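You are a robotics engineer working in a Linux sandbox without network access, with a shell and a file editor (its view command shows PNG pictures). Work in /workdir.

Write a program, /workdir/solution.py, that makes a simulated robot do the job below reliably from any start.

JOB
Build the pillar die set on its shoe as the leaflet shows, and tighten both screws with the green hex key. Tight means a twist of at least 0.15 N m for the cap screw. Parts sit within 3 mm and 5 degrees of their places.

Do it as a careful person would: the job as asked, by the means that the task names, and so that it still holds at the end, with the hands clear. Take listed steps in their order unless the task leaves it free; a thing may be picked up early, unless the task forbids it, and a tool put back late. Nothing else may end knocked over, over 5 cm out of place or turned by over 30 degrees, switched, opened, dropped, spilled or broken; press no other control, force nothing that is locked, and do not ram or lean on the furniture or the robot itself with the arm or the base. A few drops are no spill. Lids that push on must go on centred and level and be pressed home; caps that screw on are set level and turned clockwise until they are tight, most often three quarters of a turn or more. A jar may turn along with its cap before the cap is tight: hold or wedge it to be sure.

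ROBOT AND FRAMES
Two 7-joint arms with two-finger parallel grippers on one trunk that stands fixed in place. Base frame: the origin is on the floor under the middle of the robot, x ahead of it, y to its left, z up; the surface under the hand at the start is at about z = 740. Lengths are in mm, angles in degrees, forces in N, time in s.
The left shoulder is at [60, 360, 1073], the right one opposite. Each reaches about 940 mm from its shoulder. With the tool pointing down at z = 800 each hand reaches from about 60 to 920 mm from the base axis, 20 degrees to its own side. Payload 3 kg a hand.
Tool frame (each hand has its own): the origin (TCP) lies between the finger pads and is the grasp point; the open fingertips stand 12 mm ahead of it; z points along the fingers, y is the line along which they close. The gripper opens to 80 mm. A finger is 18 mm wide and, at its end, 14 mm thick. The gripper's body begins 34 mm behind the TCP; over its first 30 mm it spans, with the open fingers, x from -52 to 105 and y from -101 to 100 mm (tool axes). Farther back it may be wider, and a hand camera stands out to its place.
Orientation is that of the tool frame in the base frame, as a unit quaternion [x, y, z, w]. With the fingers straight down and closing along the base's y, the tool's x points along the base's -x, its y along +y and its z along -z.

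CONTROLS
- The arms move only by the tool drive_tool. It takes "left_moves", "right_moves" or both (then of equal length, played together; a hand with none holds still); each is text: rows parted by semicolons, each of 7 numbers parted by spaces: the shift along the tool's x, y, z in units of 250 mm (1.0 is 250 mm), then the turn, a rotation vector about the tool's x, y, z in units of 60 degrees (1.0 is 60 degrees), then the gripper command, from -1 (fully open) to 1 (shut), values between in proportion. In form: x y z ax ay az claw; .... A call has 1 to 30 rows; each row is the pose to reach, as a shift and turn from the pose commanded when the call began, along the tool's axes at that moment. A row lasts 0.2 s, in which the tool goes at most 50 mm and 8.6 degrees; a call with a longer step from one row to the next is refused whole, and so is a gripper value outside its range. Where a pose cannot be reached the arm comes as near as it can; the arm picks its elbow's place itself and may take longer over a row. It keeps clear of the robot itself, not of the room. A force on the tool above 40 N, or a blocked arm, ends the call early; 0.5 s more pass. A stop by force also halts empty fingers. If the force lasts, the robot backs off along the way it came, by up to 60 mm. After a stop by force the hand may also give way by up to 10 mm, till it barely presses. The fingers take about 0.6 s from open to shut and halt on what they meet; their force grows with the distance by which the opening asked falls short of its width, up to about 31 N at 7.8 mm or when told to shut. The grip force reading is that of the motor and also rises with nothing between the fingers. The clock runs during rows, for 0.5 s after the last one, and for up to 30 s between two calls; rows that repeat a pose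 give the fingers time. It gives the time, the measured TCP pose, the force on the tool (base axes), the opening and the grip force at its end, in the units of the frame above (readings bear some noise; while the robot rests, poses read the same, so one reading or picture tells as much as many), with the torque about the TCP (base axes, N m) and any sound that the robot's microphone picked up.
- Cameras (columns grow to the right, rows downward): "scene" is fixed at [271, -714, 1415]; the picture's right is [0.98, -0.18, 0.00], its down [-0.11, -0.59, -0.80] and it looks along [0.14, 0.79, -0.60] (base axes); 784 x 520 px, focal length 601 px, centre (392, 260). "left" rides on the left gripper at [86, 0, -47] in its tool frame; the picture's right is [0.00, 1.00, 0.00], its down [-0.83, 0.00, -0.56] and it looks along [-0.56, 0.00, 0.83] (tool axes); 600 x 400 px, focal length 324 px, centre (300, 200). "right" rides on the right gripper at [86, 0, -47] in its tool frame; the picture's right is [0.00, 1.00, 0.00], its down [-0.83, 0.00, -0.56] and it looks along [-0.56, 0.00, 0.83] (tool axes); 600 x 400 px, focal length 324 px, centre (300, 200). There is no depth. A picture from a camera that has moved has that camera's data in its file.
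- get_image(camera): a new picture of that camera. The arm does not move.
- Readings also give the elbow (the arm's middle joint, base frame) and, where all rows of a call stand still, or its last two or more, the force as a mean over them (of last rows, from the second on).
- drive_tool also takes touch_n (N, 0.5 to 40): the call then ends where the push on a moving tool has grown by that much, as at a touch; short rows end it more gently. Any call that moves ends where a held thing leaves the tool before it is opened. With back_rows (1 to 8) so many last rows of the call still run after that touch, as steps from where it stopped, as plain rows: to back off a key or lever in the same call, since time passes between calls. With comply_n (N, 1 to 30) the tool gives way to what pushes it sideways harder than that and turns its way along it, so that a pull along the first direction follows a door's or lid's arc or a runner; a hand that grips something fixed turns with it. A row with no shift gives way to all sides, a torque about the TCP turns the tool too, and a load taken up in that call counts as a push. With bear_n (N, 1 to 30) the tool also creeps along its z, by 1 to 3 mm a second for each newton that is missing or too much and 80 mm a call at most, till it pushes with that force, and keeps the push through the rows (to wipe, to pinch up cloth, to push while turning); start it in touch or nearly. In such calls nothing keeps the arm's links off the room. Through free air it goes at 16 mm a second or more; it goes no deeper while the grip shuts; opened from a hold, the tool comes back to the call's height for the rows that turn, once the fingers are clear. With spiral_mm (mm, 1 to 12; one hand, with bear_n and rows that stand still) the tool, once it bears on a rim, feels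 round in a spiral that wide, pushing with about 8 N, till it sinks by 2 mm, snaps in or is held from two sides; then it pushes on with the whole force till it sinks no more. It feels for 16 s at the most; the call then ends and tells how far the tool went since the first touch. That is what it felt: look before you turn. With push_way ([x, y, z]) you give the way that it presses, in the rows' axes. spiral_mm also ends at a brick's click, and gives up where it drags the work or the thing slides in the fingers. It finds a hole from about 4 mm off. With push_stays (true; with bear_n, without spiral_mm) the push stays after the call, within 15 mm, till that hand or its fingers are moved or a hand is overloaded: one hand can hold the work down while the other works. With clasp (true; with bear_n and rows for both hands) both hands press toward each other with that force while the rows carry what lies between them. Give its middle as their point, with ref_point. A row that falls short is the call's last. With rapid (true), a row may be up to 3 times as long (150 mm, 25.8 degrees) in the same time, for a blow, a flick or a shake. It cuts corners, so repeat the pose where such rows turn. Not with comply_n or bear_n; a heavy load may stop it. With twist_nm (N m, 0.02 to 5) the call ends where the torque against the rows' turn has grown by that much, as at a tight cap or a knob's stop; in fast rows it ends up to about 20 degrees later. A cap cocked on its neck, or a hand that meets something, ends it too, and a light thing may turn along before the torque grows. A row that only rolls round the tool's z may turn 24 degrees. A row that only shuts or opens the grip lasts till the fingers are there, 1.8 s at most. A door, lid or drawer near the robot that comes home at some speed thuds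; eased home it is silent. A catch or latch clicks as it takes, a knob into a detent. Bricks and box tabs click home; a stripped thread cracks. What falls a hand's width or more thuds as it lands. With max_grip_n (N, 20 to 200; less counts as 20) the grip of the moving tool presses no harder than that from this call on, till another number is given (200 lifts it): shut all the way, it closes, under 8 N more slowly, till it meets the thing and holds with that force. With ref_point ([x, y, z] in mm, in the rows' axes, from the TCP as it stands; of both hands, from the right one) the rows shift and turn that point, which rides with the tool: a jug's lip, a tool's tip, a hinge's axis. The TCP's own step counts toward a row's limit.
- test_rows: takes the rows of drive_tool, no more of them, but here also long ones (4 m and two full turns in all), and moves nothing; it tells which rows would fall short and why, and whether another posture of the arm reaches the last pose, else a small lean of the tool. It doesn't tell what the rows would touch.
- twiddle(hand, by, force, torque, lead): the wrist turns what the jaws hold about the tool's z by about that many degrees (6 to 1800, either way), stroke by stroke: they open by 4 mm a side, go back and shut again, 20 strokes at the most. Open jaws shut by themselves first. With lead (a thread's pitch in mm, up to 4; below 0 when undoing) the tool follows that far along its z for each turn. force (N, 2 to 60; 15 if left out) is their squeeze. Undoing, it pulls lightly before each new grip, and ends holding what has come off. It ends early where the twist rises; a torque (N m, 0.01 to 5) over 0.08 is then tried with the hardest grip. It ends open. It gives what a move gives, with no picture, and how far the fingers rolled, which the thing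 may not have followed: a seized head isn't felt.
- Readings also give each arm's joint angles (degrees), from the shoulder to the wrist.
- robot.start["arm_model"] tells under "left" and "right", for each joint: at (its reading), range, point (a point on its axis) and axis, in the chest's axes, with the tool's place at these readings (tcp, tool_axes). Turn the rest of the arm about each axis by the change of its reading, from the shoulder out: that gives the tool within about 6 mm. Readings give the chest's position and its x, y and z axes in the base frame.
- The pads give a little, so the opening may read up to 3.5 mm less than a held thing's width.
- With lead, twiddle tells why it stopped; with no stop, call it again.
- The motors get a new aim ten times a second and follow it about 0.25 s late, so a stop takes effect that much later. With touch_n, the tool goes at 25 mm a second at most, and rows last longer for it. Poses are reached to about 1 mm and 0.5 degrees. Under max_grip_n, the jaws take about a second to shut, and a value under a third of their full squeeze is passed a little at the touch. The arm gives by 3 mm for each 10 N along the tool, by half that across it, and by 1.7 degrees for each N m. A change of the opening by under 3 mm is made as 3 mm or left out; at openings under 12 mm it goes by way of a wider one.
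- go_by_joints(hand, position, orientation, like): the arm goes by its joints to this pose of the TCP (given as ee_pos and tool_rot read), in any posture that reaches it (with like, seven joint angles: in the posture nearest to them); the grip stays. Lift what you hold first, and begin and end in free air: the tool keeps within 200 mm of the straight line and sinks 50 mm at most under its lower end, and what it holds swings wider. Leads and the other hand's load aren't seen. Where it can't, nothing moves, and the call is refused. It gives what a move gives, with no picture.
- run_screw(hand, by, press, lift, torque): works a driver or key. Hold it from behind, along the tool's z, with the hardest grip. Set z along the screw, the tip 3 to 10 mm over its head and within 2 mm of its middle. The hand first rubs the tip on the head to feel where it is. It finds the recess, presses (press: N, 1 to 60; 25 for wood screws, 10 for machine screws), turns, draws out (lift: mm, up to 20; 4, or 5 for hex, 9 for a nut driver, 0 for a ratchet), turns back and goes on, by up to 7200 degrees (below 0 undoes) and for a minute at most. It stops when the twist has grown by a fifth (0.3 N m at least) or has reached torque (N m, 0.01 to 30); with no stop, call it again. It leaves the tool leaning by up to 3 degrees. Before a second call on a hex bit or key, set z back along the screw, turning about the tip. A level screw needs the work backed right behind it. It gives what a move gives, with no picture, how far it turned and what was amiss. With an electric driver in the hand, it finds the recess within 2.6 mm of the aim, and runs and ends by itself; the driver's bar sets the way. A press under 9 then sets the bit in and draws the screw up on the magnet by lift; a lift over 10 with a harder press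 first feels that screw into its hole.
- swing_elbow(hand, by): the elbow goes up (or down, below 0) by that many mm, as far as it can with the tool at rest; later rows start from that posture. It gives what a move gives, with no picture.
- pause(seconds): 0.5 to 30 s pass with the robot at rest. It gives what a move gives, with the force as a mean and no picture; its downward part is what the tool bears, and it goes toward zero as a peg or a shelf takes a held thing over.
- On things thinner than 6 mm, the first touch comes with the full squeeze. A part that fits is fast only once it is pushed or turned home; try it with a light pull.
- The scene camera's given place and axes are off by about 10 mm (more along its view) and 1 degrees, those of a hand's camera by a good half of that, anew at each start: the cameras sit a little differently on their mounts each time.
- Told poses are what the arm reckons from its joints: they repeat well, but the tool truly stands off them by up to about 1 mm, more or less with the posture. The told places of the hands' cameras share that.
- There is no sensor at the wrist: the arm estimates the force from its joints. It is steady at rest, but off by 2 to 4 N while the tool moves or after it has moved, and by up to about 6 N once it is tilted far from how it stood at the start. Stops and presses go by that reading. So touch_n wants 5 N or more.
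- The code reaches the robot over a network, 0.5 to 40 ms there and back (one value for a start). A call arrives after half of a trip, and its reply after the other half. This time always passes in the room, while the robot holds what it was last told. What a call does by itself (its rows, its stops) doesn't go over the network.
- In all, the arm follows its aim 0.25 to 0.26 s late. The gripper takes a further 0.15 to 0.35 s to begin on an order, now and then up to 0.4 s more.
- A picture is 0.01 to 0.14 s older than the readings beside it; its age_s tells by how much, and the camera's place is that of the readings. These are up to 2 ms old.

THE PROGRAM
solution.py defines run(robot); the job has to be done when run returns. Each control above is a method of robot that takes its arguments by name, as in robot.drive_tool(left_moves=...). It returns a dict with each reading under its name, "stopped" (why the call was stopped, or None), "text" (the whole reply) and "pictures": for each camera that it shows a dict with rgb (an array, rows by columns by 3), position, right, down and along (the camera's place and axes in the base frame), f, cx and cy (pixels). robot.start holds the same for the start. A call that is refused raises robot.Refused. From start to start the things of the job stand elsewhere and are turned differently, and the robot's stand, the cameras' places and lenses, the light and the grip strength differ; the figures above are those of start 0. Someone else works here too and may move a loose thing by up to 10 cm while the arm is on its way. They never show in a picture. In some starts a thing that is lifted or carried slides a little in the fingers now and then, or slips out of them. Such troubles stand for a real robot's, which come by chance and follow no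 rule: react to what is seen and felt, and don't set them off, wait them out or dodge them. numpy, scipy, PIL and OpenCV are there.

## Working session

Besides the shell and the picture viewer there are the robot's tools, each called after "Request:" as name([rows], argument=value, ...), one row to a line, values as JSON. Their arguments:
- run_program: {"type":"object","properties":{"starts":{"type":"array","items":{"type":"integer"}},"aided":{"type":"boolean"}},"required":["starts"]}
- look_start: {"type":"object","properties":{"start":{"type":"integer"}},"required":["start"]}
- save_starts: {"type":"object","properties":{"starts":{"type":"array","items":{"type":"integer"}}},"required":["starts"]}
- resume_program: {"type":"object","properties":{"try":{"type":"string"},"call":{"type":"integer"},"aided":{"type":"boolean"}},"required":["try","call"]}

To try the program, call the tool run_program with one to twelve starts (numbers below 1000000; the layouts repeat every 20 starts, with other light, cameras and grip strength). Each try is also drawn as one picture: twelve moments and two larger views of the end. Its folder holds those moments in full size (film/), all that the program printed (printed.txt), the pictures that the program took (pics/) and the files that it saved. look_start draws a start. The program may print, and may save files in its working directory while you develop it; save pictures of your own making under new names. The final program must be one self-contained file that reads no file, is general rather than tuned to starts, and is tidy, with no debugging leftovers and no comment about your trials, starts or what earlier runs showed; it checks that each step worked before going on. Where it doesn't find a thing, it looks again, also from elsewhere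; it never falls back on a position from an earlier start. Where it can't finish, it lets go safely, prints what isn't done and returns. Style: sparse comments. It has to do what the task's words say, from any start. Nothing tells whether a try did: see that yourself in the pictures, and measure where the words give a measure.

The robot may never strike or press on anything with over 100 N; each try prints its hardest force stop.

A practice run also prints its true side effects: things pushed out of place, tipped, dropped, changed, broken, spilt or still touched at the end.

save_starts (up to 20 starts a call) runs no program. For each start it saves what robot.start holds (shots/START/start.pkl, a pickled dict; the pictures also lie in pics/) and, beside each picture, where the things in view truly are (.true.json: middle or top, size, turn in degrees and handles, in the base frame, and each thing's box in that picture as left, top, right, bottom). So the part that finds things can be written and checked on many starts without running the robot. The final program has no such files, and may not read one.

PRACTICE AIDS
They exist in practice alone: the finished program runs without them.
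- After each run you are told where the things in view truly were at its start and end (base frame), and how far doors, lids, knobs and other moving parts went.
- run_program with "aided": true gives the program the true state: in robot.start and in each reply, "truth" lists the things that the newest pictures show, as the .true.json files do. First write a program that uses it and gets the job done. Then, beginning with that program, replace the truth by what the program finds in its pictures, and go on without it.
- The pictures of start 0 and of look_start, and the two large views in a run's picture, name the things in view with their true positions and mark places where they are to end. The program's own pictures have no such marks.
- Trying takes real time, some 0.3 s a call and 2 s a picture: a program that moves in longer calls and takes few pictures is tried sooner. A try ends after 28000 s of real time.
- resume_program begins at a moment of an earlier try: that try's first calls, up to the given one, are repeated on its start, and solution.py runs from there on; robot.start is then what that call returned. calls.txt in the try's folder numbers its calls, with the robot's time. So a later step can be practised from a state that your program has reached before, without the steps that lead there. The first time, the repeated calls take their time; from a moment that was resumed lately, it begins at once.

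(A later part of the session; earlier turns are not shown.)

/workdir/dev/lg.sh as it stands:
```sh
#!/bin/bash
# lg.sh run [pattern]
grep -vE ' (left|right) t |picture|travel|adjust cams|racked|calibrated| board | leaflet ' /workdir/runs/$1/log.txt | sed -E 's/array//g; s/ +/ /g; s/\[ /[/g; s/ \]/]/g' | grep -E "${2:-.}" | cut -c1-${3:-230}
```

Request:
run_program(starts=[100,101,103,106,108,111,115,116,119])

```text
start 100: the program ran to its end; ended at 1254 s after 872 calls; force stops 0; side effects: none; picture: runs/019_start100/film.png
truly, at the start (base frame, mm): guide pillar middle [607.0, 272.0, 809.0], turned -90.0 degrees; dowel middle [607.0, 187.0, 775.0], turned -90.0 degrees; urethane spring middle [551.0, 255.0, 777.0], turned -169.0 degrees; guide bush middle [407.0, 268.0, 767.0], turned -123.0 degrees; guide pillar middle [607.0, 227.0, 809.0], turned -90.0 degrees; dowel middle [607.0, 153.0, 775.0], turned -90.0 degrees; urethane spring middle [487.0, 209.0, 777.0], turned 63.0 degrees; guide bush middle [565.0, 139.0, 767.0], turned -100.0 degrees; die plate middle [372.0, -14.0, 757.0], turned -104.0 degrees; die button middle [387.0, 90.0, 762.0], turned 75.0 degrees; stripper bridge middle [518.0, -290.0, 757.0], turned 58.0 degrees; blue top plate middle [597.0, 10.0, 759.0], turned -90.0 degrees; headed punch middle [387.0, -133.0, 774.0], turned -57.0 degrees; shank plate middle [432.0, -221.0, 771.0], turned -1.0 degrees; cap screw middle [616.0, 121.0, 757.0], turned -75.0 degrees; cap screw middle [627.0, -105.0, 757.0], turned -142.0 degrees
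truly, at the end (base frame, mm): guide pillar middle [479.0, -54.0, 811.0], turned 88.0 degrees; urethane spring middle [479.0, -53.0, 799.0], turned 91.0 degrees; guide bush middle [480.0, 74.0, 839.0], turned -92.0 degrees; guide pillar middle [480.0, 74.0, 811.0], turned 125.0 degrees; urethane spring middle [481.0, 74.0, 799.0], turned 141.0 degrees; guide bush middle [479.0, -54.0, 839.0], turned 168.0 degrees; die plate middle [480.0, 10.0, 780.0], turned -90.0 degrees; die button middle [480.0, 10.0, 784.0], turned -20.0 degrees; blue top plate middle [479.0, 10.0, 837.0], turned -90.0 degrees; shank plate middle [479.0, 10.0, 863.0], turned 90.0 degrees; cap screw middle [479.0, 37.0, 852.0], turned 57.0 degrees; cap screw middle [479.0, -17.0, 852.0], turned -97.0 degrees; green hex key middle [608.0, -255.0, 818.0], turned 0.0 degrees; die shoe middle [480.0, 10.0, 763.0], turned -90.0 degrees; pillar set board middle [505.0, 10.0, 763.0], turned -90.0 degrees; pillar die set leaflet middle [801.0, 115.0, 873.0], turned -89.0 degrees
The die set is built and both screws are tight.

start 101: the program ran to its end; ended at 1474 s after 1007 calls; force stops 0; side effects: none; picture: runs/019_start101/film.png
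truly, at the start (base frame, mm): guide pillar middle [657.0, 322.0, 809.0], turned -90.0 degrees; dowel middle [657.0, 237.0, 775.0], turned -90.0 degrees; urethane spring middle [484.0, 219.0, 777.0], turned 143.0 degrees; guide bush middle [390.0, 165.0, 754.0], turned 79.0 degrees; guide pillar middle [657.0, 277.0, 809.0], turned -90.0 degrees; dowel middle [657.0, 203.0, 775.0], turned -90.0 degrees; urethane spring middle [538.0, 206.0, 777.0], turned -70.0 degrees; guide bush middle [383.0, 340.0, 754.0], turned -88.0 degrees; die plate middle [509.0, 356.0, 757.0], turned 34.0 degrees; die button middle [428.0, 16.0, 762.0], turned -90.0 degrees; stripper bridge middle [491.0, -198.0, 761.0], turned -96.0 degrees; blue top plate middle [632.0, 73.0, 759.0], turned 89.0 degrees; headed punch middle [600.0, -119.0, 774.0], turned -134.0 degrees; shank plate middle [491.0, -119.0, 771.0], turned 10.0 degrees; cap screw middle [694.0, -148.0, 751.0], turned -23.0 degrees; cap screw middle [535.0, -241.0, 745.0], turned -72.0 degrees
truly, at the end (base frame, mm): guide pillar middle [530.0, -4.0, 811.0], turned -125.0 degrees; urethane spring middle [531.0, 125.0, 799.0], turned 117.0 degrees; guide bush middle [530.0, -4.0, 839.0], turned 80.0 degrees; guide pillar middle [530.0, 124.0, 811.0], turned 137.0 degrees; urethane spring middle [530.0, -4.0, 799.0], turned -130.0 degrees; guide bush middle [531.0, 125.0, 839.0], turned -144.0 degrees; die plate middle [530.0, 60.0, 780.0], turned -90.0 degrees; stripper bridge middle [530.0, 61.0, 795.0], turned -91.0 degrees; blue top plate middle [530.0, 60.0, 837.0], turned 90.0 degrees; shank plate middle [530.0, 60.0, 863.0], turned 90.0 degrees; cap screw middle [530.0, 33.0, 852.0], turned -87.0 degrees;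 cap screw middle [530.0, 87.0, 852.0], turned -89.0 degrees; green hex key middle [656.0, -206.0, 818.0], turned 0.0 degrees; die shoe middle [530.0, 60.0, 763.0], turned -90.0 degrees; pillar set board middle [555.0, 60.0, 763.0], turned -90.0 degrees; pillar die set leaflet middle [837.0, 68.0, 873.0], turned -90.0 degrees
The die set is built and both screws are tight.

start 103: the program ran to its end; ended at 1160 s after 804 calls; force stops 0; side effects: none; picture: runs/019_start103/film.png
truly, at the start (base frame, mm): guide pillar middle [707.0, 272.0, 809.0], turned -90.0 degrees; dowel middle [707.0, 187.0, 775.0], turned -90.0 degrees; urethane spring middle [635.0, 268.0, 777.0], turned -90.0 degrees; guide bush middle [573.0, 268.0, 767.0], turned -90.0 degrees; guide pillar middle [707.0, 227.0, 809.0], turned -90.0 degrees; dowel middle [707.0, 153.0, 775.0], turned -90.0 degrees; urethane spring middle [649.0, 179.0, 777.0], turned -147.0 degrees; guide bush middle [489.0, 30.0, 767.0], turned 104.0 degrees; die plate middle [494.0, 251.0, 758.0], turned -31.0 degrees; die button middle [456.0, 138.0, 751.0], turned 92.0 degrees; stripper bridge middle [535.0, -261.0, 761.0], turned 66.0 degrees; blue top plate middle [697.0, 10.0, 759.0], turned -90.0 degrees; headed punch middle [672.0, -222.0, 774.0], turned 171.0 degrees; shank plate middle [615.0, -141.0, 771.0], turned 69.0 degrees; cap screw middle [745.0, 69.0, 751.0], turned 14.0 degrees; cap screw middle [678.0, -127.0, 758.0], turned -15.0 degrees
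truly, at the end (base frame, mm): guide pillar middle [580.0, -54.0, 811.0], turned 149.0 degrees; urethane spring middle [580.0, 74.0, 799.0], turned -26.0 degrees; guide bush middle [580.0, 74.0, 839.0], turned -63.0 degrees; guide pillar middle [580.0, 74.0, 811.0], turned 165.0 degrees; urethane spring middle [579.0, -54.0, 799.0], turned -76.0 degrees; guide bush middle [579.0, -54.0, 839.0], turned 33.0 degrees; die plate middle [580.0, 10.0, 780.0], turned -90.0 degrees; stripper bridge middle [580.0, 10.0, 795.0], turned 89.0 degrees; blue top plate middle [580.0, 9.0, 837.0], turned -90.0 degrees; shank plate middle [580.0, 10.0, 863.0], turned 90.0 degrees; cap screw middle [580.0, -18.0, 852.0], turned -75.0 degrees; cap screw middle [579.0, 36.0, 852.0], turned 39.0 degrees; green hex key middle [707.0, -251.0, 818.0], turned 0.0 degrees; die shoe middle [580.0, 10.0, 763.0], turned -90.0 degrees; pillar set board middle [605.0, 10.0, 763.0], turned -90.0 degrees; pillar die set leaflet middle [917.0, 2.0, 873.0], turned -77.0 degrees
The die set is built and both screws are tight.

start 106: the program ran to its end; ended at 1286 s after 878 calls; force stops 0; side effects: none; picture: runs/019_start106/film.png
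truly, at the start (base frame, mm): guide pillar middle [557.0, 222.0, 809.0], turned -90.0 degrees; dowel middle [557.0, 137.0, 775.0], turned -90.0 degrees; urethane spring middle [504.0, 286.0, 755.0], turned 179.0 degrees; guide bush middle [423.0, 218.0, 767.0], turned -90.0 degrees; guide pillar middle [557.0, 177.0, 809.0], turned -90.0 degrees; dowel middle [557.0, 103.0, 775.0], turned -90.0 degrees; urethane spring middle [475.0, 171.0, 777.0], turned 86.0 degrees; guide bush middle [335.0, 94.0, 767.0], turned 154.0 degrees; die plate middle [322.0, 168.0, 758.0], turned 28.0 degrees; die button middle [485.0, 82.0, 762.0], turned 25.0 degrees; stripper bridge middle [384.0, -356.0, 752.0], turned -12.0 degrees; blue top plate middle [547.0, -40.0, 759.0], turned -90.0 degrees; headed punch middle [597.0, -256.0, 762.0], turned -70.0 degrees; shank plate middle [331.0, -41.0, 771.0], turned 79.0 degrees; cap screw middle [440.0, -200.0, 757.0], turned -149.0 degrees; cap screw middle [592.0, -213.0, 751.0], turned 55.0 degrees
truly, at the end (base frame, mm): guide pillar middle [429.0, -104.0, 811.0], turned 76.0 degrees; guide bush middle [431.0, 24.0, 839.0], turned -161.0 degrees; guide pillar middle [430.0, 24.0, 811.0], turned 166.0 degrees; guide bush middle [429.0, -104.0, 839.0], turned 126.0 degrees; die plate middle [430.0, -40.0, 780.0], turned -90.0 degrees; blue top plate middle [430.0, -40.0, 837.0], turned -91.0 degrees; shank plate middle [430.0, -40.0, 863.0], turned 90.0 degrees; cap screw middle [430.0, -13.0, 852.0], turned 9.0 degrees; cap screw middle [430.0, -67.0, 852.0], turned -97.0 degrees; green hex key middle [557.0, -301.0, 818.0], turned 0.0 degrees; pillar die set leaflet middle [749.0, 38.0, 873.0], turned -93.0 degrees;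 pillar set board middle [455.0, -40.0, 763.0], turned -90.0 degrees; die shoe middle [430.0, -40.0, 763.0], turned -90.0 degrees
The die set is built and both screws are tight.

start 108: the program ran to its end; ended at 217 s after 174 calls; force stops 0; side effects: pillar plate is still touched; picture: runs/019_start108/film.png
truly, at the start (base frame, mm): guide pillar middle [557.0, 272.0, 809.0], turned -90.0 degrees; dowel middle [557.0, 187.0, 775.0], turned -90.0 degrees; urethane spring middle [485.0, 268.0, 777.0], turned -90.0 degrees; guide bush middle [338.0, 103.0, 767.0], turned 138.0 degrees; guide pillar middle [557.0, 227.0, 809.0], turned -90.0 degrees; dowel middle [557.0, 153.0, 775.0], turned -90.0 degrees; urethane spring middle [451.0, 222.0, 777.0], turned -13.0 degrees; guide bush middle [510.0, 151.0, 767.0], turned 77.0 degrees; die plate middle [329.0, 234.0, 758.0], turned -70.0 degrees; die button middle [358.0, 40.0, 762.0], turned -17.0 degrees; stripper bridge middle [314.0, -91.0, 757.0], turned 171.0 degrees; blue top plate middle [547.0, 10.0, 759.0], turned -90.0 degrees; headed punch middle [302.0, -253.0, 748.0], turned 82.0 degrees; shank plate middle [475.0, -254.0, 771.0], turned -87.0 degrees; cap screw middle [320.0, -224.0, 752.0], turned -145.0 degrees; cap screw middle [592.0, 100.0, 745.0], turned 41.0 degrees
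truly, at the end (base frame, mm): guide pillar middle [557.0, 272.0, 809.0], turned -90.0 degrees; dowel middle [430.0, -17.0, 782.0], turned -45.0 degrees; urethane spring middle [485.0, 268.0, 777.0], turned -90.0 degrees; guide bush middle [338.0, 103.0, 767.0], turned 138.0 degrees; guide pillar middle [557.0, 227.0, 809.0], turned -90.0 degrees; dowel middle [430.0, 37.0, 782.0], turned -45.0 degrees; urethane spring middle [451.0, 222.0, 777.0], turned -13.0 degrees; guide bush middle [510.0, 151.0, 767.0], turned 77.0 degrees; die plate middle [337.0, 250.0, 894.0], turned -67.0 degrees; die button middle [358.0, 40.0, 762.0], turned -17.0 degrees; stripper bridge middle [314.0, -91.0, 757.0], turned 171.0 degrees; blue top plate middle [547.0, 10.0, 759.0], turned -90.0 degrees; headed punch middle [302.0, -253.0, 748.0], turned 82.0 degrees; shank plate middle [475.0, -254.0, 771.0], turned -87.0 degrees; cap screw middle [320.0, -224.0, 752.0], turned -146.0 degrees; cap screw middle [592.0, 100.0, 745.0], turned 41.0 degrees
Stopped: there is no place to put the die plate down.
Not done: fitting the die plate, fitting the die button, fitting the stripper bridge, fitting the guide pillar on the left, fitting the guide pillar on the right, fitting the spring on the left, fitting the spring on the right, fitting the guide bush on the left, fitting the guide bush on the right, fitting the blue top plate, fitting the punch, fitting the shank plate, fitting the cap screw on the left, fitting the cap screw on the right, tightening the cap screw on the left, tightening the cap screw on the right.

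start 111: the program crashed; ended at 1978 s after 1349 calls; force stops 0; side effects: none; picture: runs/019_start111/film.png
truly, at the start (base frame, mm): guide pillar middle [657.0, 172.0, 809.0], turned -90.0 degrees; dowel middle [657.0, 87.0, 775.0], turned -90.0 degrees; urethane spring middle [595.0, 198.0, 777.0], turned -150.0 degrees; guide bush middle [579.0, 42.0, 767.0], turned 52.0 degrees; guide pillar middle [657.0, 127.0, 809.0], turned -90.0 degrees; dowel middle [657.0, 53.0, 775.0], turned -90.0 degrees; urethane spring middle [585.0, 106.0, 777.0], turned -90.0 degrees; guide bush middle [537.0, 160.0, 767.0], turned 85.0 degrees; die plate middle [417.0, 88.0, 756.0], turned -65.0 degrees; die button middle [496.0, 37.0, 762.0], turned -76.0 degrees; stripper bridge middle [529.0, -391.0, 757.0], turned 102.0 degrees; blue top plate middle [647.0, -90.0, 759.0], turned -90.0 degrees; headed punch middle [576.0, -387.0, 762.0], turned 65.0 degrees; shank plate middle [427.0, -190.0, 771.0], turned -103.0 degrees; cap screw middle [537.0, -226.0, 757.0], turned -165.0 degrees; cap screw middle [593.0, -412.0, 745.0], turned -176.0 degrees
truly, at the end (base frame, mm): guide pillar middle [530.0, -154.0, 811.0], turned -111.0 degrees; urethane spring middle [530.0, -154.0, 799.0], turned 159.0 degrees; guide bush middle [529.0, -153.0, 839.0], turned -88.0 degrees; guide pillar middle [530.0, -26.0, 811.0], turned 125.0 degrees; guide bush middle [531.0, -26.0, 839.0], turned -41.0 degrees; die plate middle [530.0, -90.0, 780.0], turned -90.0 degrees; blue top plate middle [530.0, -90.0, 837.0], turned -90.0 degrees; shank plate middle [530.0, -90.0, 863.0], turned -90.0 degrees; cap screw middle [530.0, -117.0, 852.0], turned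 -67.0 degrees; cap screw middle [530.0, -63.0, 852.0], turned 45.0 degrees; green hex key middle [656.0, -348.0, 818.0], turned 0.0 degrees; die shoe middle [530.0, -90.0, 763.0], turned -90.0 degrees; pillar set board middle [555.0, -90.0, 763.0], turned -90.0 degrees; pillar die set leaflet middle [806.0, -109.0, 873.0], turned -90.0 degrees
Traceback (most recent call last):
  File "solution.py", line 2227, in run
    job.carry_out()
    ~~~~~~~~~~~~~^^
  File "solution.py", line 2214, in carry_out
    self.fitter.square_up(self.steps[-3])
    ~~~~~~~~~~~~~~~~~~~~~^^^^^^^^^^^^^^^^
  File "solution.py", line 1962, in square_up
    self.let_go(plan.arm, plan.pick.opening, 40)
    ~~~~~~~~~~~^^^^^^^^^^^^^^^^^^^^^^^^^^^^^^^^^
  File "solution.py", line 1784, in let_go
    arm.shift(12 * Z, 4)
    ~~~~~~~~~^^^^^^^^^^^
  File "solution.py", line 963, in shift
    return self.move(shifted(self.tool, d), step, **options)
           ~~~~~~~~~^^^^^^^^^^^^^^^^^^^^^^^^^^^^^^^^^^^^^^^^
  File "solution.py", line 958, in move
    stopped = self.rows(rows, **options)['stopped']
              ~~~~~~~~~^^^^^^^^^^^^^^^^^
  File "solution.py", line 940, in rows
    return self.read(self.robot.drive_tool(**{self.side + '_moves': text}, **options))
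                     ~~~~~~~~~~~~~~~~~~~~~^^^^^^^^^^^^^^^^^^^^^^^^^^^^^^^^^^^^^^^^^^^
  File "solution.py", line 2277, in call
    if not OFFLINE and _time.time() - _T0 > LIMIT: note('ABORT'); raise SystemError('real time limit')
                                                                  ^^^^^^^^^^^^^^^^^^^^^^^^^^^^^^^^^^^^
SystemError: real time limit

start 115: the program ran to its end; ended at 1271 s after 896 calls; force stops 0; side effects: none; picture: runs/019_start115/film.png
truly, at the start (base frame, mm): guide pillar middle [607.0, 222.0, 809.0], turned -90.0 degrees; dowel middle [607.0, 137.0, 775.0], turned -90.0 degrees; urethane spring middle [548.0, 129.0, 777.0], turned 26.0 degrees; guide bush middle [406.0, 243.0, 767.0], turned 50.0 degrees; guide pillar middle [607.0, 177.0, 809.0], turned -90.0 degrees; dowel middle [607.0, 103.0, 775.0], turned -90.0 degrees; urethane spring middle [419.0, 93.0, 777.0], turned -16.0 degrees; guide bush middle [443.0, 162.0, 767.0], turned -98.0 degrees; die plate middle [494.0, 258.0, 756.0], turned -34.0 degrees; die button middle [387.0, -6.0, 762.0], turned -95.0 degrees; stripper bridge middle [359.0, -181.0, 752.0], turned 98.0 degrees; blue top plate middle [597.0, -40.0, 759.0], turned -90.0 degrees; headed punch middle [642.0, -239.0, 762.0], turned -96.0 degrees; shank plate middle [458.0, -250.0, 771.0], turned -149.0 degrees; cap screw middle [526.0, -156.0, 757.0], turned 158.0 degrees; cap screw middle [403.0, -57.0, 757.0], turned 75.0 degrees
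truly, at the end (base frame, mm): guide pillar middle [482.0, -104.0, 811.0], turned -146.0 degrees; dowel middle [481.0, -66.0, 782.0], turned -90.0 degrees; urethane spring middle [482.0, -104.0, 799.0], turned 43.0 degrees; guide bush middle [483.0, -106.0, 839.0], turned -92.0 degrees; guide pillar middle [480.0, 25.0, 811.0], turned 147.0 degrees; dowel middle [480.0, -12.0, 782.0], turned -45.0 degrees; urethane spring middle [480.0, 25.0, 799.0], turned -68.0 degrees; guide bush middle [481.0, 25.0, 839.0], turned 113.0 degrees; die plate middle [480.0, -39.0, 780.0], turned -90.0 degrees; die button middle [480.0, -38.0, 784.0], turned -76.0 degrees; stripper bridge middle [481.0, -39.0, 795.0], turned 90.0 degrees; blue top plate middle [532.0, -88.0, 817.0], turned -160.0 degrees; headed punch middle [528.0, -90.0, 812.0], turned -62.0 degrees; shank plate middle [549.0, -82.0, 835.0], turned -160.0 degrees; cap screw middle [524.0, -91.0, 846.0], turned -171.0 degrees; cap screw middle [560.0, -78.0, 808.0], turned -51.0 degrees
The die set is built and both screws are tight.

start 116: the program ran to its end; ended at 1121 s after 778 calls; force stops 0; side effects: none; picture: runs/019_start116/film.png
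truly, at the start (base frame, mm): guide pillar middle [607.0, 322.0, 809.0], turned -90.0 degrees; dowel middle [607.0, 237.0, 775.0], turned -90.0 degrees; urethane spring middle [332.0, 245.0, 755.0], turned -90.0 degrees; guide bush middle [490.0, 205.0, 767.0], turned -178.0 degrees; guide pillar middle [607.0, 277.0, 809.0], turned -90.0 degrees; dowel middle [607.0, 203.0, 775.0], turned -90.0 degrees; urethane spring middle [380.0, 331.0, 777.0], turned -159.0 degrees; guide bush middle [529.0, 329.0, 767.0], turned -22.0 degrees; die plate middle [365.0, 47.0, 756.0], turned 30.0 degrees; die button middle [423.0, 268.0, 762.0], turned 102.0 degrees; stripper bridge middle [409.0, -258.0, 754.0], turned -4.0 degrees; blue top plate middle [610.0, 71.0, 759.0], turned -73.0 degrees; headed punch middle [382.0, -29.0, 774.0], turned 71.0 degrees; shank plate middle [487.0, -86.0, 771.0], turned 141.0 degrees; cap screw middle [388.0, -104.0, 757.0], turned 150.0 degrees; cap screw middle [661.0, -154.0, 745.0], turned -151.0 degrees
truly, at the end (base frame, mm): guide pillar middle [481.0, -4.0, 811.0], turned -150.0 degrees; urethane spring middle [480.0, -4.0, 799.0], turned -24.0 degrees; guide bush middle [480.0, -3.0, 839.0], turned 89.0 degrees; guide pillar middle [481.0, 125.0, 811.0], turned -167.0 degrees; urethane spring middle [481.0, 125.0, 799.0], turned 90.0 degrees; guide bush middle [482.0, 125.0, 839.0], turned -101.0 degrees; die plate middle [481.0, 59.0, 780.0], turned 89.0 degrees; die button middle [480.0, 59.0, 784.0], turned 27.0 degrees; stripper bridge middle [481.0, 59.0, 795.0], turned -89.0 degrees; blue top plate middle [481.0, 61.0, 837.0], turned -90.0 degrees; shank plate middle [481.0, 61.0, 863.0], turned 90.0 degrees;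 cap screw middle [481.0, 88.0, 852.0], turned 39.0 degrees; cap screw middle [481.0, 34.0, 852.0], turned 154.0 degrees; die shoe middle [480.0, 60.0, 763.0], turned -90.0 degrees; green hex key middle [607.0, -202.0, 818.0], turned 0.0 degrees; pillar set board middle [505.0, 60.0, 763.0], turned -90.0 degrees
The die set is built and both screws are tight.

start 119: the program crashed; ended at 1974 s after 1340 calls; force stops 0; side effects: pillar key is still touched; picture: runs/019_start119/film.png
truly, at the start (base frame, mm): guide pillar middle [657.0, 272.0, 809.0], turned -90.0 degrees; dowel middle [657.0, 187.0, 775.0], turned -90.0 degrees; urethane spring middle [534.0, 159.0, 777.0], turned 178.0 degrees; guide bush middle [519.0, 316.0, 760.0], turned -23.0 degrees; guide pillar middle [657.0, 227.0, 809.0], turned -90.0 degrees; dowel middle [657.0, 153.0, 775.0], turned -90.0 degrees; urethane spring middle [602.0, 279.0, 777.0], turned 119.0 degrees; guide bush middle [389.0, 90.0, 754.0], turned -97.0 degrees; die plate middle [436.0, 245.0, 758.0], turned -110.0 degrees; die button middle [602.0, 123.0, 762.0], turned -106.0 degrees; stripper bridge middle [549.0, -283.0, 757.0], turned -91.0 degrees; blue top plate middle [647.0, 10.0, 759.0], turned -90.0 degrees; headed punch middle [469.0, -224.0, 774.0], turned 157.0 degrees; shank plate middle [504.0, -125.0, 771.0], turned -179.0 degrees; cap screw middle [580.0, -142.0, 757.0], turned 92.0 degrees; cap screw middle [632.0, -288.0, 751.0], turned -71.0 degrees
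truly, at the end (base frame, mm): guide pillar middle [530.0, -53.0, 811.0], turned 82.0 degrees; urethane spring middle [530.0, 75.0, 799.0], turned -173.0 degrees; guide bush middle [530.0, 74.0, 839.0], turned -168.0 degrees; guide pillar middle [530.0, 75.0, 811.0], turned 146.0 degrees; urethane spring middle [530.0, -53.0, 799.0], turned 91.0 degrees; guide bush middle [530.0, -54.0, 839.0], turned -44.0 degrees; die plate middle [530.0, 10.0, 780.0], turned -89.0 degrees; stripper bridge middle [531.0, 9.0, 795.0], turned -90.0 degrees; blue top plate middle [531.0, 10.0, 837.0], turned -90.0 degrees; shank plate middle [531.0, 10.0, 863.0], turned 90.0 degrees; cap screw middle [531.0, 37.0, 852.0], turned 48.0 degrees; cap screw middle [531.0, -17.0, 852.0], turned -81.0 degrees; green hex key middle [528.0, 36.0, 921.0], turned -138.0 degrees; die shoe middle [530.0, 10.0, 763.0], turned -90.0 degrees; pillar set board middle [555.0, 10.0, 763.0], turned -90.0 degrees; pillar die set leaflet middle [832.0, -52.0, 873.0], turned -88.0 degrees
Traceback (most recent call last):
  File "solution.py", line 2227, in run
    job.carry_out()
    ~~~~~~~~~~~~~^^
  File "solution.py", line 2212, in carry_out
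    self.driver.tighten(*self.steps[-2:])
    ~~~~~~~~~~~~~~~~~~~^^^^^^^^^^^^^^^^^^
  File "solution.py", line 2183, in tighten
    self.drive(step, leave)
    ~~~~~~~~~~^^^^^^^^^^^^^
  File "solution.py", line 2163, in drive
    entered = self.enter(screw, error, misses > 1)
  File "solution.py", line 2114, in enter
    arm.move(shifted(self.above(screw, -4, yaw - twist), -error), 1.2, touch_n=7)
    ~~~~~~~~^^^^^^^^^^^^^^^^^^^^^^^^^^^^^^^^^^^^^^^^^^^^^^^^^^^^^^^^^^^^^^^^^^^^^
  File "solution.py", line 958, in move
    stopped = self.rows(rows, **options)['stopped']
              ~~~~~~~~~^^^^^^^^^^^^^^^^^
  File "solution.py", line 940, in rows
    return self.read(self.robot.drive_tool(**{self.side + '_moves': text}, **options))
                     ~~~~~~~~~~~~~~~~~~~~~^^^^^^^^^^^^^^^^^^^^^^^^^^^^^^^^^^^^^^^^^^^
  File "solution.py", line 2277, in call
    if not OFFLINE and _time.time() - _T0 > LIMIT: note('ABORT'); raise SystemError('real time limit')
                                                                  ^^^^^^^^^^^^^^^^^^^^^^^^^^^^^^^^^^^^
SystemError: real time limit
```

```bash
cd /workdir/dev; ./lg.sh 019_start115 | sed -n '/CHECKPOINT.*built/,$p' | grep -v "   S \|   key\|refit" | cut -c1-330; ./lg.sh 019_start115 "." 400 | tail -22
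```

```text
1424.4 c569 CHECKPOINT 569 built
1424.5 c569 PLAN key 0.4 r g0.0 w16 pick 0.1 1/ 180 o30 place 0.3 0/ 120 [-25 0 180] t0
1430.4 c573 sighted hex key 0.63 [-0.24 0.14 -0.29 -0.49 0.54 0.07] 106
1438.8 c577 gripped hex key want 15.5 got 15.7 off [0.07 -0.05 0.27]
1465.8 c586 in hand 0.73 [-0.47 0.11 -0.07 -0.39 0.04 0.47]
1466.3 c586 gauged [0.61, 0.77] [-0.19 0.26 -0.53 -0.33 0.14 0.31] [0.0, 0.67] [116, 232]
1466.3 c586 key 0.67 [1.72 0.65 92.33] 107
1466.3 c586 bias [0.05 1.16 -0.02] [0.07 1.98 -0.02]
1478.2 c592 key 0.65 [0.02 0.32 92.06] 110
1478.7 c592 SCREW cap screw on the left [-23.65 27.51 105.14] proud 5.45 error [0.26 -0.38 0.4] [(([-24.11, 0.55, 85.28]), -0.4), (([-23.95, -0.39, 111.49]), -0.4)]
1488.0 c594 S down 0 tip [-24.83 27.92 120.68] depth -1.54 F [-0.1 2. -1.2] M 0.15 yaw 60.0 q7 -196.1 w 15.7 ["stopped in row 5 (right hand): the force on the tool changed by as much as was asked; the commanded pose now lies on th
1499.7 c597 S down 20 tip [-23.85 28.53 120.68] depth 0.0 F [-0.2 2.3 0.4] M 0.02 yaw 40.2 q7 -175.9 w 15.7 ["stopped in row 6 (right hand): the force on the tool changed by as much as was asked; the commanded pose now lies on the
1509.4 c600 S down 40 tip [-23.92 28.27 120.57] depth 0.11 F [-0.8 0.5 1.4] M 0.02 yaw 20.1 q7 -156.7 w 15.7 ["stopped in row 4 (right hand): the force on the tool changed by as much as was asked; the commanded pose now lies on th
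1521.0 c607 key 0.76 [-0.01 0.17 92.] 112
1521.4 c607 SCREW cap screw on the left [-23.34 27.76 106.38] proud 6.68 error [-0.36 -0.25 -0.08] [(([-24.33, 0.5 , 85.31]), -0.4), (([-24.08, -0.15, 111.5]), -0.4)]
1533.1 c609 S down 0 tip [-22.87 28.02 120.74] depth -0.36 F [-1.3 -0.5 0.4] M 0.05 yaw 29.6 q7 -166.2 w 15.7 ["stopped in row 6 (right hand): the force on the tool changed by as much as was asked; the commanded pose now lies on t
1544.5 c612 S down 20 tip [-22.65 27.91 120.74] depth -0.36 F [-1.8 1.4 1.7] M 0.13 yaw 9.8 q7 -146.7 w 15.7 ["stopped in row 6 (right hand): the force on the tool changed by as much as was asked; the commanded pose now lies on th
1553.1 c615 S down 40 tip [-23.88 28.14 120.75] depth -0.37 F [-0.39 2.3 1.5] M 0.08 yaw -10.3 q7 -126.9 w 15.7 ["stopped in row 4 (right hand): the force on the tool changed by as much as was asked; the commanded pose now lies on
1572.5 c623 in hand 0.69 [0.12 -0.05 0.87 -0.27 0.77 0.5]
1573.0 c623 gauged [0.57, 0.76] [0.21 -0.17 0.51 -0.52 1.18 0.82] [0.0, 0.67] [116, 232]
1573.0 c623 key 0.57 [1.03 0.36 92.04] 113
1573.0 c623 bias [0.13 1.56 -0.48] [-0.03 1.78 -0.48]
1583.5 c629 key 0.66 [-0.01 0.12 92.11] 116
1584.0 c629 SCREW cap screw on the left [-23.63 27.64 105.43] proud 5.69 error [-0.11 -0.2 0.35] [(([-24.1 , 0.6 , 85.35]), -0.4), (([-23.96, -0.25, 111.55]), -0.5)]
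1595.9 c631 S down 0 tip [-23.93 26.9 115.19] depth 4.24 F [-2.8 -1.8 -0.8] M 0.11 yaw 59.7 q7 -199.0 w 15.7 []
1644.3 c632 S fast tip [-23.19 26.96 114.37] depth 5.06 F [-1.9 -0.1 3.5] M 0.11 yaw 112.9 q7 105.5 w 15.7 []
1665.2 c639 key 0.66 [-0.36 -0.57 92.03] 118
1665.6 c639 SCREW cap screw on the left [-23.84 27.86 104.09] proud 4.34 error [-0.06 -0.26 0.08] [(([-24.12, 0.71, 85.33]), -0.5), (([-23.96, -0.14, 111.55]), -0.5)]
1677.2 c641 S down 0 tip [-23.86 28.16 119.15] depth -1.07 F [-1.9 1.4 0.7] M 0.0 yaw 59.1 q7 -199.2 w 15.7 ["stopped in row 7 (right hand): the force on the tool changed by as much as was asked; the commanded pose now lies on the
1691.6 c644 S down 20 tip [-23.5 28.68 119.05] depth -0.96 F [-1.2 2.1 0.2] M 0.02 yaw 38.9 q7 -179.2 w 15.7 ["stopped in row 5 (right hand): the force on the tool changed by as much as was asked; the commanded pose now lies on th
1704.9 c647 S down 40 tip [-23.61 27.86 119.04] depth -0.95 F [-0.09 2. 2.6] M 0.04 yaw 19.0 q7 -159.6 w 15.7 ["stopped in row 5 (right hand): the force on the tool changed by as much as was asked; the commanded pose now lies on t
1715.2 c654 key 0.75 [-0.72 -0.42 91.87] 120
1715.7 c654 SCREW cap screw on the left [-23.81 27.82 104.03] proud 4.28 error [-0.49 -0.15 0.23] [(([-24.23, 0.66, 85.35]), -0.5), (([-23.97, 0.08, 111.56]), -0.5)]
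1727.7 c656 S down 0 tip [-23.71 28.21 119.33] depth -1.29 F [-0.9 1.5 -1.] M 0.07 yaw 29.1 q7 -169.3 w 15.7 ["stopped in row 7 (right hand): the force on the tool changed by as much as was asked; the commanded pose now lies on th
1739.9 c659 S down 20 tip [-23.14 28.64 119.12] depth -1.08 F [-2.2 2. 1.] M -0.02 yaw 9.0 q7 -149.5 w 15.7 ["stopped in row 5 (right hand): the force on the tool changed by as much as was asked; the commanded pose now lies on the
1753.4 c662 S down 40 tip [-23.46 27.36 119.2] depth -1.17 F [-1.1 0.8 -0.6] M 0.06 yaw -10.8 q7 -129.5 w 15.7 ["stopped in row 5 (right hand): the force on the tool changed by as much as was asked; the commanded pose now lies on 
1798.4 c670 in hand 0.73 [1.12 0.22 0.22 -0.12 0.31 0.15]
1799.0 c670 gauged [0.64, 0.75] [1.02 0.16 0.08 -0.17 0.25 0.04] [0.0, 0.67] [116, 233]
1799.0 c670 key 0.67 [-0.8 -0.07 92.07] 121
1799.0 c670 bias [0.04 0.41 -0.36] [-0. 0.47 -0.36]
1835.2 c676 key 0.65 [-1.01 -0.12 91.93] 124
1835.7 c676 SCREW cap screw on the left [-23.65 27.79 104.05] proud 4.29 error [0.02 -0.38 0.33] [(([-24.02, 0.86, 85.34]), -0.4), (([-23.91, -0.16, 111.57]), -0.5)]
1868.3 c678 S down 0 tip [-24.36 27.34 114.37] depth 3.68 F [-2.1 0.3 2.6] M 0.13 yaw 59.4 q7 -199.3 w 15.7 []
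1966.4 c679 S fast tip [-23.5 27.34 113.19] depth 4.87 F [-1.39 -1.29 6.2] M -0.04 yaw 112.8 q7 106.0 w 15.7 []
1997.0 c686 key 0.63 [-0.12 -0.58 91.79] 126
1997.4 c686 SCREW cap screw on the left [-23.85 27.88 102.85] proud 3.07 error [0.04 -0.14 0.19] [(([-24.12, 0.87, 85.32]), -0.5), (([-23.99, 0. , 111.58]), -0.5)]
2015.9 c692 key 0.74 [-0.53 -0.52 91.51] 128
2016.4 c692 SCREW cap screw on the right [-24.43 -26.24 105.05] proud 5.26 error [-0.56 -0.36 -0.23] [(([-24.25, 0.72, 85.35]), -0.3), (([-23.99, -0.13, 111.59]), -0.5)]
2035.1 c694 S down 0 tip [-24.84 -26.12 119.43] depth -0.38 F [-1.99 1.8 1.9] M 0.09 yaw -0.2 q7 -144.6 w 15.7 ["stopped in row 6 (right hand): the force on the tool changed by as much as was asked; the commanded pose now lies on 
2065.6 c697 S down 20 tip [-23.86 -25.85 115.92] depth 3.13 F [-3.29 4.31 1.6] M 0.01 yaw -20.4 q7 -123.8 w 15.7 []
2132.8 c698 S fast tip [-23.33 -26.95 114.82] depth 4.23 F [-4.59 1.31 6.6] M -0.05 yaw 108.9 q7 106.5 w 15.7 []
2173.9 c705 key 0.68 [0.05 -0.72 91.62] 130
2174.4 c705 SCREW cap screw on the right [-24.37 -26.27 103.76] proud 3.94 error [-0.22 -0.35 -0.02] [(([-24.08, 0.59, 85.35]), -0.6), (([-24. , 0.12, 111.62]), -0.5)]
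2190.4 c707 S down 0 tip [-24.64 -26.26 114.8] depth 2.96 F [-1.2 1. 0.8] M 0.17 yaw 54.7 q7 -198.9 w 15.7 []
2254.4 c708 S fast tip [-24.87 -26.38 113.5] depth 4.26 F [-3.49 0.11 4.6] M 0.0 yaw 108.9 q7 106.7 w 15.7 []
2290.4 c715 key 0.72 [-0.1 -0.44 91.63] 132
2290.8 c715 SCREW cap screw on the right [-24.44 -26.33 102.5] proud 2.66 error [-0.16 -0.17 -0.01] [(([-24.08, 0.61, 85.35]), -0.6), (([-24.03, 0.21, 111.64]), -0.5)]
2314.1 c717 S down 0 tip [-25.04 -26.16 113.68] depth 2.82 F [-3.2 0.41 1.5] M 0.19 yaw 54.7 q7 -199.2 w 15.7 []
2376.6 c718 S fast tip [-24.4 -26.34 112.49] depth 4.01 F [-3.49 0.21 8.8] M -0.21 yaw 108.6 q7 107.0 w 15.7 []
2403.9 c725 key 0.71 [-0.21 -0.56 91.63] 134
2404.4 c725 SCREW cap screw on the right [-24.61 -26.31 101.38] proud 1.52 error [-0.12 -0.36 0.01] [(([-24.29, 0.6 , 85.34]), -0.8), (([-24.22, 0.19, 111.66]), -0.7)]
2419.7 c727 S down 0 tip [-25.1 -26.44 112.71] depth 2.67 F [-3.2 0.11 3.6] M 0.21 yaw 54.4 q7 -199.1 w 15.7 []
2473.2 c728 S fast tip [-24.27 -26.69 111.79] depth 3.58 F [-0.69 0.6 4.4] M 0.01 yaw -152.9 q7 8.1 w 15.7 []
2521.2 c729 S slow tip [-24.41 -26.71 111.4] depth 3.98 F [-0.49 0.4 5.5] M 0.1 yaw 108.5 q7 106.8 w 15.7 []
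2548.8 c736 key 0.69 [-0.15 -0.73 91.5] 136
2549.2 c736 SCREW cap screw on the right [-24.62 -26.39 100.22] proud 0.32 error [-0.08 -0.37 0.07] [(([-24.22, 0.62, 85.33]), -0.8), (([-24.06, 0.24, 111.7]), -0.7)]
2567.6 c738 S down 0 tip [-24.95 -26.35 111.62] depth 2.6 F [-2.29 3.9 2.1] M -0.04 yaw 54.5 q7 -199.5 w 15.7 []
2567.6 c738 S fast tip [-24.95 -26.35 111.62] depth 2.6 F [-2.29 3.9 2.1] M -0.04 yaw 54.5 q7 -199.5 w 15.7 []
2627.4 c739 S slow tip [-24.55 -26.51 110.62] depth 3.6 F [-1.99 2.11 4.6] M -0.06 yaw 168.7 q7 46.2 w 15.7 []
2656.4 c746 key 0.7 [-0.06 -0.37 91.38] 138
2656.8 c746 SCREW cap screw on the right [-24.42 -26.17 99.93] proud 0.05 error [-0.08 -0.28 -0.01] [(([-24.24, 0.87, 85.35]), -0.7), (([-24.14, 0.21, 111.68]), -0.7)]
2682.8 c748 S down 0 tip [-24.98 -26.09 110.65] depth 3.28 F [-4.1 0.61 0.8] M 0.05 yaw 54.4 q7 -199.4 w 15.7 []
2682.8 c748 S fast tip [-24.98 -26.09 110.65] depth 3.28 F [-4.1 0.61 0.8] M 0.05 yaw 54.4 q7 -199.4 w 15.7 []
2730.6 c749 S slow tip [-24.44 -25.44 110.34] depth 3.6 F [-2.6 2. 0.2] M 0.07 yaw -49.6 q7 -95.4 w 15.7 ['stopped in row 14 (right hand): the torque grew by the amount asked; the commanded pose is now the measured one']
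2753.8 c751 S proof tip [-24.4 -25.56 110.44] depth 3.13 F [-0.5 1.4 0.8] M 0.2 yaw -50.5 q7 -94.5 w 15.8 ['stopped in row 5 (right hand): the torque grew by the amount asked; the commanded pose is now the measured one']
2773.8 c759 key 0.74 [-0.74 0.38 90.78] 140
2774.2 c759 SCREW cap screw on the right [-25.4 -26.14 100.17] proud 0.28 error [-0.21 -0.78 -0.17] [(([-24.81, 0.72, 85.37]), -2.2), (([-24.5 , 0. , 111.69]), -2.0)]
2795.4 c765 key 0.62 [-0.9 0.3 91.1] 142
2795.8 c765 SCREW cap screw on the left [-23.82 27.96 102.76] proud 2.86 error [-0.12 -0.63 0.28] [(([-24.86, 1.06, 85.36]), -2.3), (([-24.67, 0.1 , 111.7]), -2.3)]
2813.3 c767 S down 0 tip [-23.2 27.91 113.51] depth 3.24 F [-1.4 0.2 1.8] M 0.06 yaw 58.3 q7 -193.2 w 15.7 []
2866.8 c768 S fast tip [-22.33 27.42 112.02] depth 4.74 F [-4.5 -1.59 5.71] M 0.02 yaw 117.9 q7 103.5 w 15.7 []
2895.7 c775 key 0.64 [-0.06 -0.65 90.92] 144
2896.1 c775 SCREW cap screw on the left [-23.77 28.27 101.78] proud 1.86 error [0.28 -0.51 0.19] [(([-24.88, 1.29, 85.32]), -2.2), (([-24.76, 0.51, 111.71]), -2.2)]
2907.6 c777 S down 0 tip [-24.2 28.38 112.37] depth 3.4 F [-1.09 0.8 3.7] M 0.02 yaw 63.8 q7 -200.5 w 15.7 []
2948.9 c778 S fast tip [-23.83 27.83 110.78] depth 4.99 F [-2.69 1.51 6.2] M -0.04 yaw 117.0 q7 103.6 w 15.7 []
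2975.1 c785 key 0.64 [0.43 -0.72 90.79] 146
2975.6 c785 SCREW cap screw on the left [-23.82 28.39 100.63] proud 0.71 error [0.12 -0.46 0.3] [(([-24.9 , 1.44, 85.29]), -2.2), (([-24.75, 0.63, 111.72]), -2.2)]
2992.3 c787 S down 0 tip [-24.23 28.67 111.3] depth 3.32 F [-2.8 -1.29 1.7] M 0.1 yaw 62.6 q7 -199.7 w 15.7 []
2992.3 c787 S fast tip [-24.23 28.67 111.3] depth 3.32 F [-2.8 -1.29 1.7] M 0.1 yaw 62.6 q7 -199.7 w 15.7 []
3063.0 c788 S slow tip [-22.49 28.3 110.41] depth 4.22 F [-2.09 -0.69 9.4] M -0.01 yaw 176.8 q7 43.9 w 15.7 []
3082.2 c795 key 0.68 [1.92 -0.71 90.49] 148
3082.6 c795 SCREW cap screw on the left [-23.95 28.81 100.26] proud 0.34 error [-0.17 -0.39 0.18] [(([-24.98, 1.51, 85.31]), -2.0), (([-24.88, 0.87, 111.71]), -2.0)]
3092.2 c797 S down 0 tip [-24.54 28.75 110.48] depth 3.78 F [-2.7 0.5 0.8] M 0.23 yaw 62.6 q7 -200.1 w 15.7 []
3092.2 c797 S fast tip [-24.54 28.75 110.48] depth 3.78 F [-2.7 0.5 0.8] M 0.23 yaw 62.6 q7 -200.1 w 15.7 []
3121.2 c798 S slow tip [-22.12 29.49 110.49] depth 3.77 F [-0.6 3.1 -2.1] M 0.31 yaw 10.1 q7 -148.5 w 17.6 ['stopped in row 8 (right hand): the torque grew by the amount asked; the commanded pose is now the measured one']
3174.5 c800 S proof tip [-22.17 29.64 109.79] depth 4.29 F [-2.4 -0.8 0.5] M 0.42 yaw -0.1 q7 -138.3 w 20.0 ['stopped in row 9 (right hand): the torque grew by the amount asked; the commanded pose is now the measured one']
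3230.8 c808 key 0.7 [4.05 0.12 89.62] 150
3231.2 c808 SCREW cap screw on the left [-24.07 28.99 100.09] proud 0.17 error [-0.21 -0.2 -0.15] [(([-26.05, 1.18, 85.32]), -1.8), (([-24.88, 0.9 , 111.71]), -2.3)]
3254.6 c815 in hand 0.7 [-2.49 0.34 1.84 -0.5 -1.29 0.28]
3255.1 c815 gauged [0.69, 0.75] [-2.39 0.65 1.91 -0.78 -1.23 0.63] [0.0, 0.93] [115, 292]
3260.4 c820 in hand 0.7 [0.33 -0.45 -0.05 0.37 -0.07 -0.07]
3260.9 c820 gauged [0.65, 0.72] [0.26 -0.28 -0.15 0.12 0.07 0.11] [0.0, 0.94] [115, 295]
3275.4 c822 lowered hex key to 66.5 aim 66.4 F [-2.6 1.1 0.8] off [-0.12 -0.33]
3299.7 c830 confirm hex key 0.71 [102.53 -262.35 66.13] lean [0.08 1.12] yaw 90.9 profile [(66, 0.69), (66, 0.71), (67, 0.51), (67, 0.48), (66, 0.51)]
3300.2 c830 CHECKPOINT 830 tight
3300.2 c830 SQUARE (0.9593438329975861, 2.2907818013375825) [(' plate', ([-25.92, 0.82, 85.33])), ('e bush', ([-23.29, 64.74, 87.6])), ('e bush', ([-25.67, -63.34, 87.8])), (' screw', ([-24.07, 28.99, 100.09])), (' screw', ([-26.3
3310.1 c836 sighted shank plate 0.24 [-0.24 0.91 0.1 0.29 -0.86 1.4] 157
3317.8 c840 gripped shank plate want 30 got 0.0 off [0.32 -0.04 -0.16]
3338.3 c852 SQUARE (0.5643068014466563, 2.394523933080722) [(' plate', ([-26.26, 0.26, 85.32])), ('e bush', ([-24.86, 63.88, 87.59])), ('e bush', ([-25.66, -63.52, 87.8])), (' screw', ([-24.27, 28.49, 100.07])), (' screw', ([-26.3
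3346.6 c857 sighted shank plate 0.17 [-0.98 -0.45 -0.18 -1.36 -1.4 -2.68] 160
3352.7 c861 gripped shank plate want 30 got 0.0 off [0.11 -0.29 0.15]
3366.1 c872 SQUARE (1.7708509599232238, 2.0774054993569435) [(' plate', ([-26.98, 0.3 , 85.29])), ('e bush', ([-24.71, 63.75, 87.59])), ('e bush', ([-26.69, -64. , 87.8])), (' screw', ([-25.06, 28.93, 100.07])), (' screw', ([-26.1
3373.7 c878 sighted shank plate 0.24 [0.75 1.39 0.04 0.53 -1.5 0.96] 163
3378.2 c882 gripped shank plate want 30 got 0.0 off [-0.25 0.09 0.06]
3254.6 c815 in hand 0.7 [-2.49 0.34 1.84 -0.5 -1.29 0.28]
3255.1 c815 refit [('spring', 1.5, 0.8)]
3255.1 c815 gauged [0.69, 0.75] [-2.39 0.65 1.91 -0.78 -1.23 0.63] [0.0, 0.93] [115, 292]
3260.4 c820 in hand 0.7 [0.33 -0.45 -0.05 0.37 -0.07 -0.07]
3260.9 c820 refit []
3260.9 c820 gauged [0.65, 0.72] [0.26 -0.28 -0.15 0.12 0.07 0.11] [0.0, 0.94] [115, 295]
3275.4 c822 lowered hex key to 66.5 aim 66.4 F [-2.6 1.1 0.8] off [-0.12 -0.33]
3299.7 c830 confirm hex key 0.71 [102.53 -262.35 66.13] lean [0.08 1.12] yaw 90.9 profile [(66, 0.69), (66, 0.71), (67, 0.51), (67, 0.48), (66, 0.51)]
3300.1 c830 refit []
3300.2 c830 CHECKPOINT 830 tight
3300.2 c830 SQUARE (0.9593438329975861, 2.2907818013375825) [(' plate', ([-25.92, 0.82, 85.33])), ('e bush', ([-23.29, 64.74, 87.6])), ('e bush', ([-25.67, -63.34, 87.8])), (' screw', ([-24.07, 28.99, 100.09])), (' screw', ([-26.3 , -25.73, 100.17]))]
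3310.1 c836 sighted shank plate 0.24 [-0.24 0.91 0.1 0.29 -0.86 1.4] 157
3317.8 c840 gripped shank plate want 30 got 0.0 off [0.32 -0.04 -0.16]
3338.3 c852 refit [('pillar', 0.5, 1.7), ('e bush', 1.8, 2.0), (' plate', 0.9, 0.1)]
3338.3 c852 SQUARE (0.5643068014466563, 2.394523933080722) [(' plate', ([-26.26, 0.26, 85.32])), ('e bush', ([-24.86, 63.88, 87.59])), ('e bush', ([-25.66, -63.52, 87.8])), (' screw', ([-24.27, 28.49, 100.07])), (' screw', ([-26.3 , -25.49, 100.17]))]
3346.6 c857 sighted shank plate 0.17 [-0.98 -0.45 -0.18 -1.36 -1.4 -2.68] 160
3352.7 c861 gripped shank plate want 30 got 0.0 off [0.11 -0.29 0.15]
3366.1 c872 refit [('pillar', 0.4, 1.3), (' plate', 0.7, 0.2), ('spring', 0.9, 1.1), ('e bush', 0.2, 1.0), ('e bush', 1.1, 0.6), (' plate', 1.2, 0.4), (' screw', 0.9, 0.7)]
3366.1 c872 SQUARE (1.7708509599232238, 2.0774054993569435) [(' plate', ([-26.98, 0.3 , 85.29])), ('e bush', ([-24.71, 63.75, 87.59])), ('e bush', ([-26.69, -64. , 87.8])), (' screw', ([-25.06, 28.93, 100.07])), (' screw', ([-26.18, -25.23, 100.17]))]
3373.7 c878 sighted shank plate 0.24 [0.75 1.39 0.04 0.53 -1.5 0.96] 163
3378.2 c882 gripped shank plate want 30 got 0.0 off [-0.25 0.09 0.06]
3390.4 c894 refit [(' plate', 0.8, 0.4)]
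```

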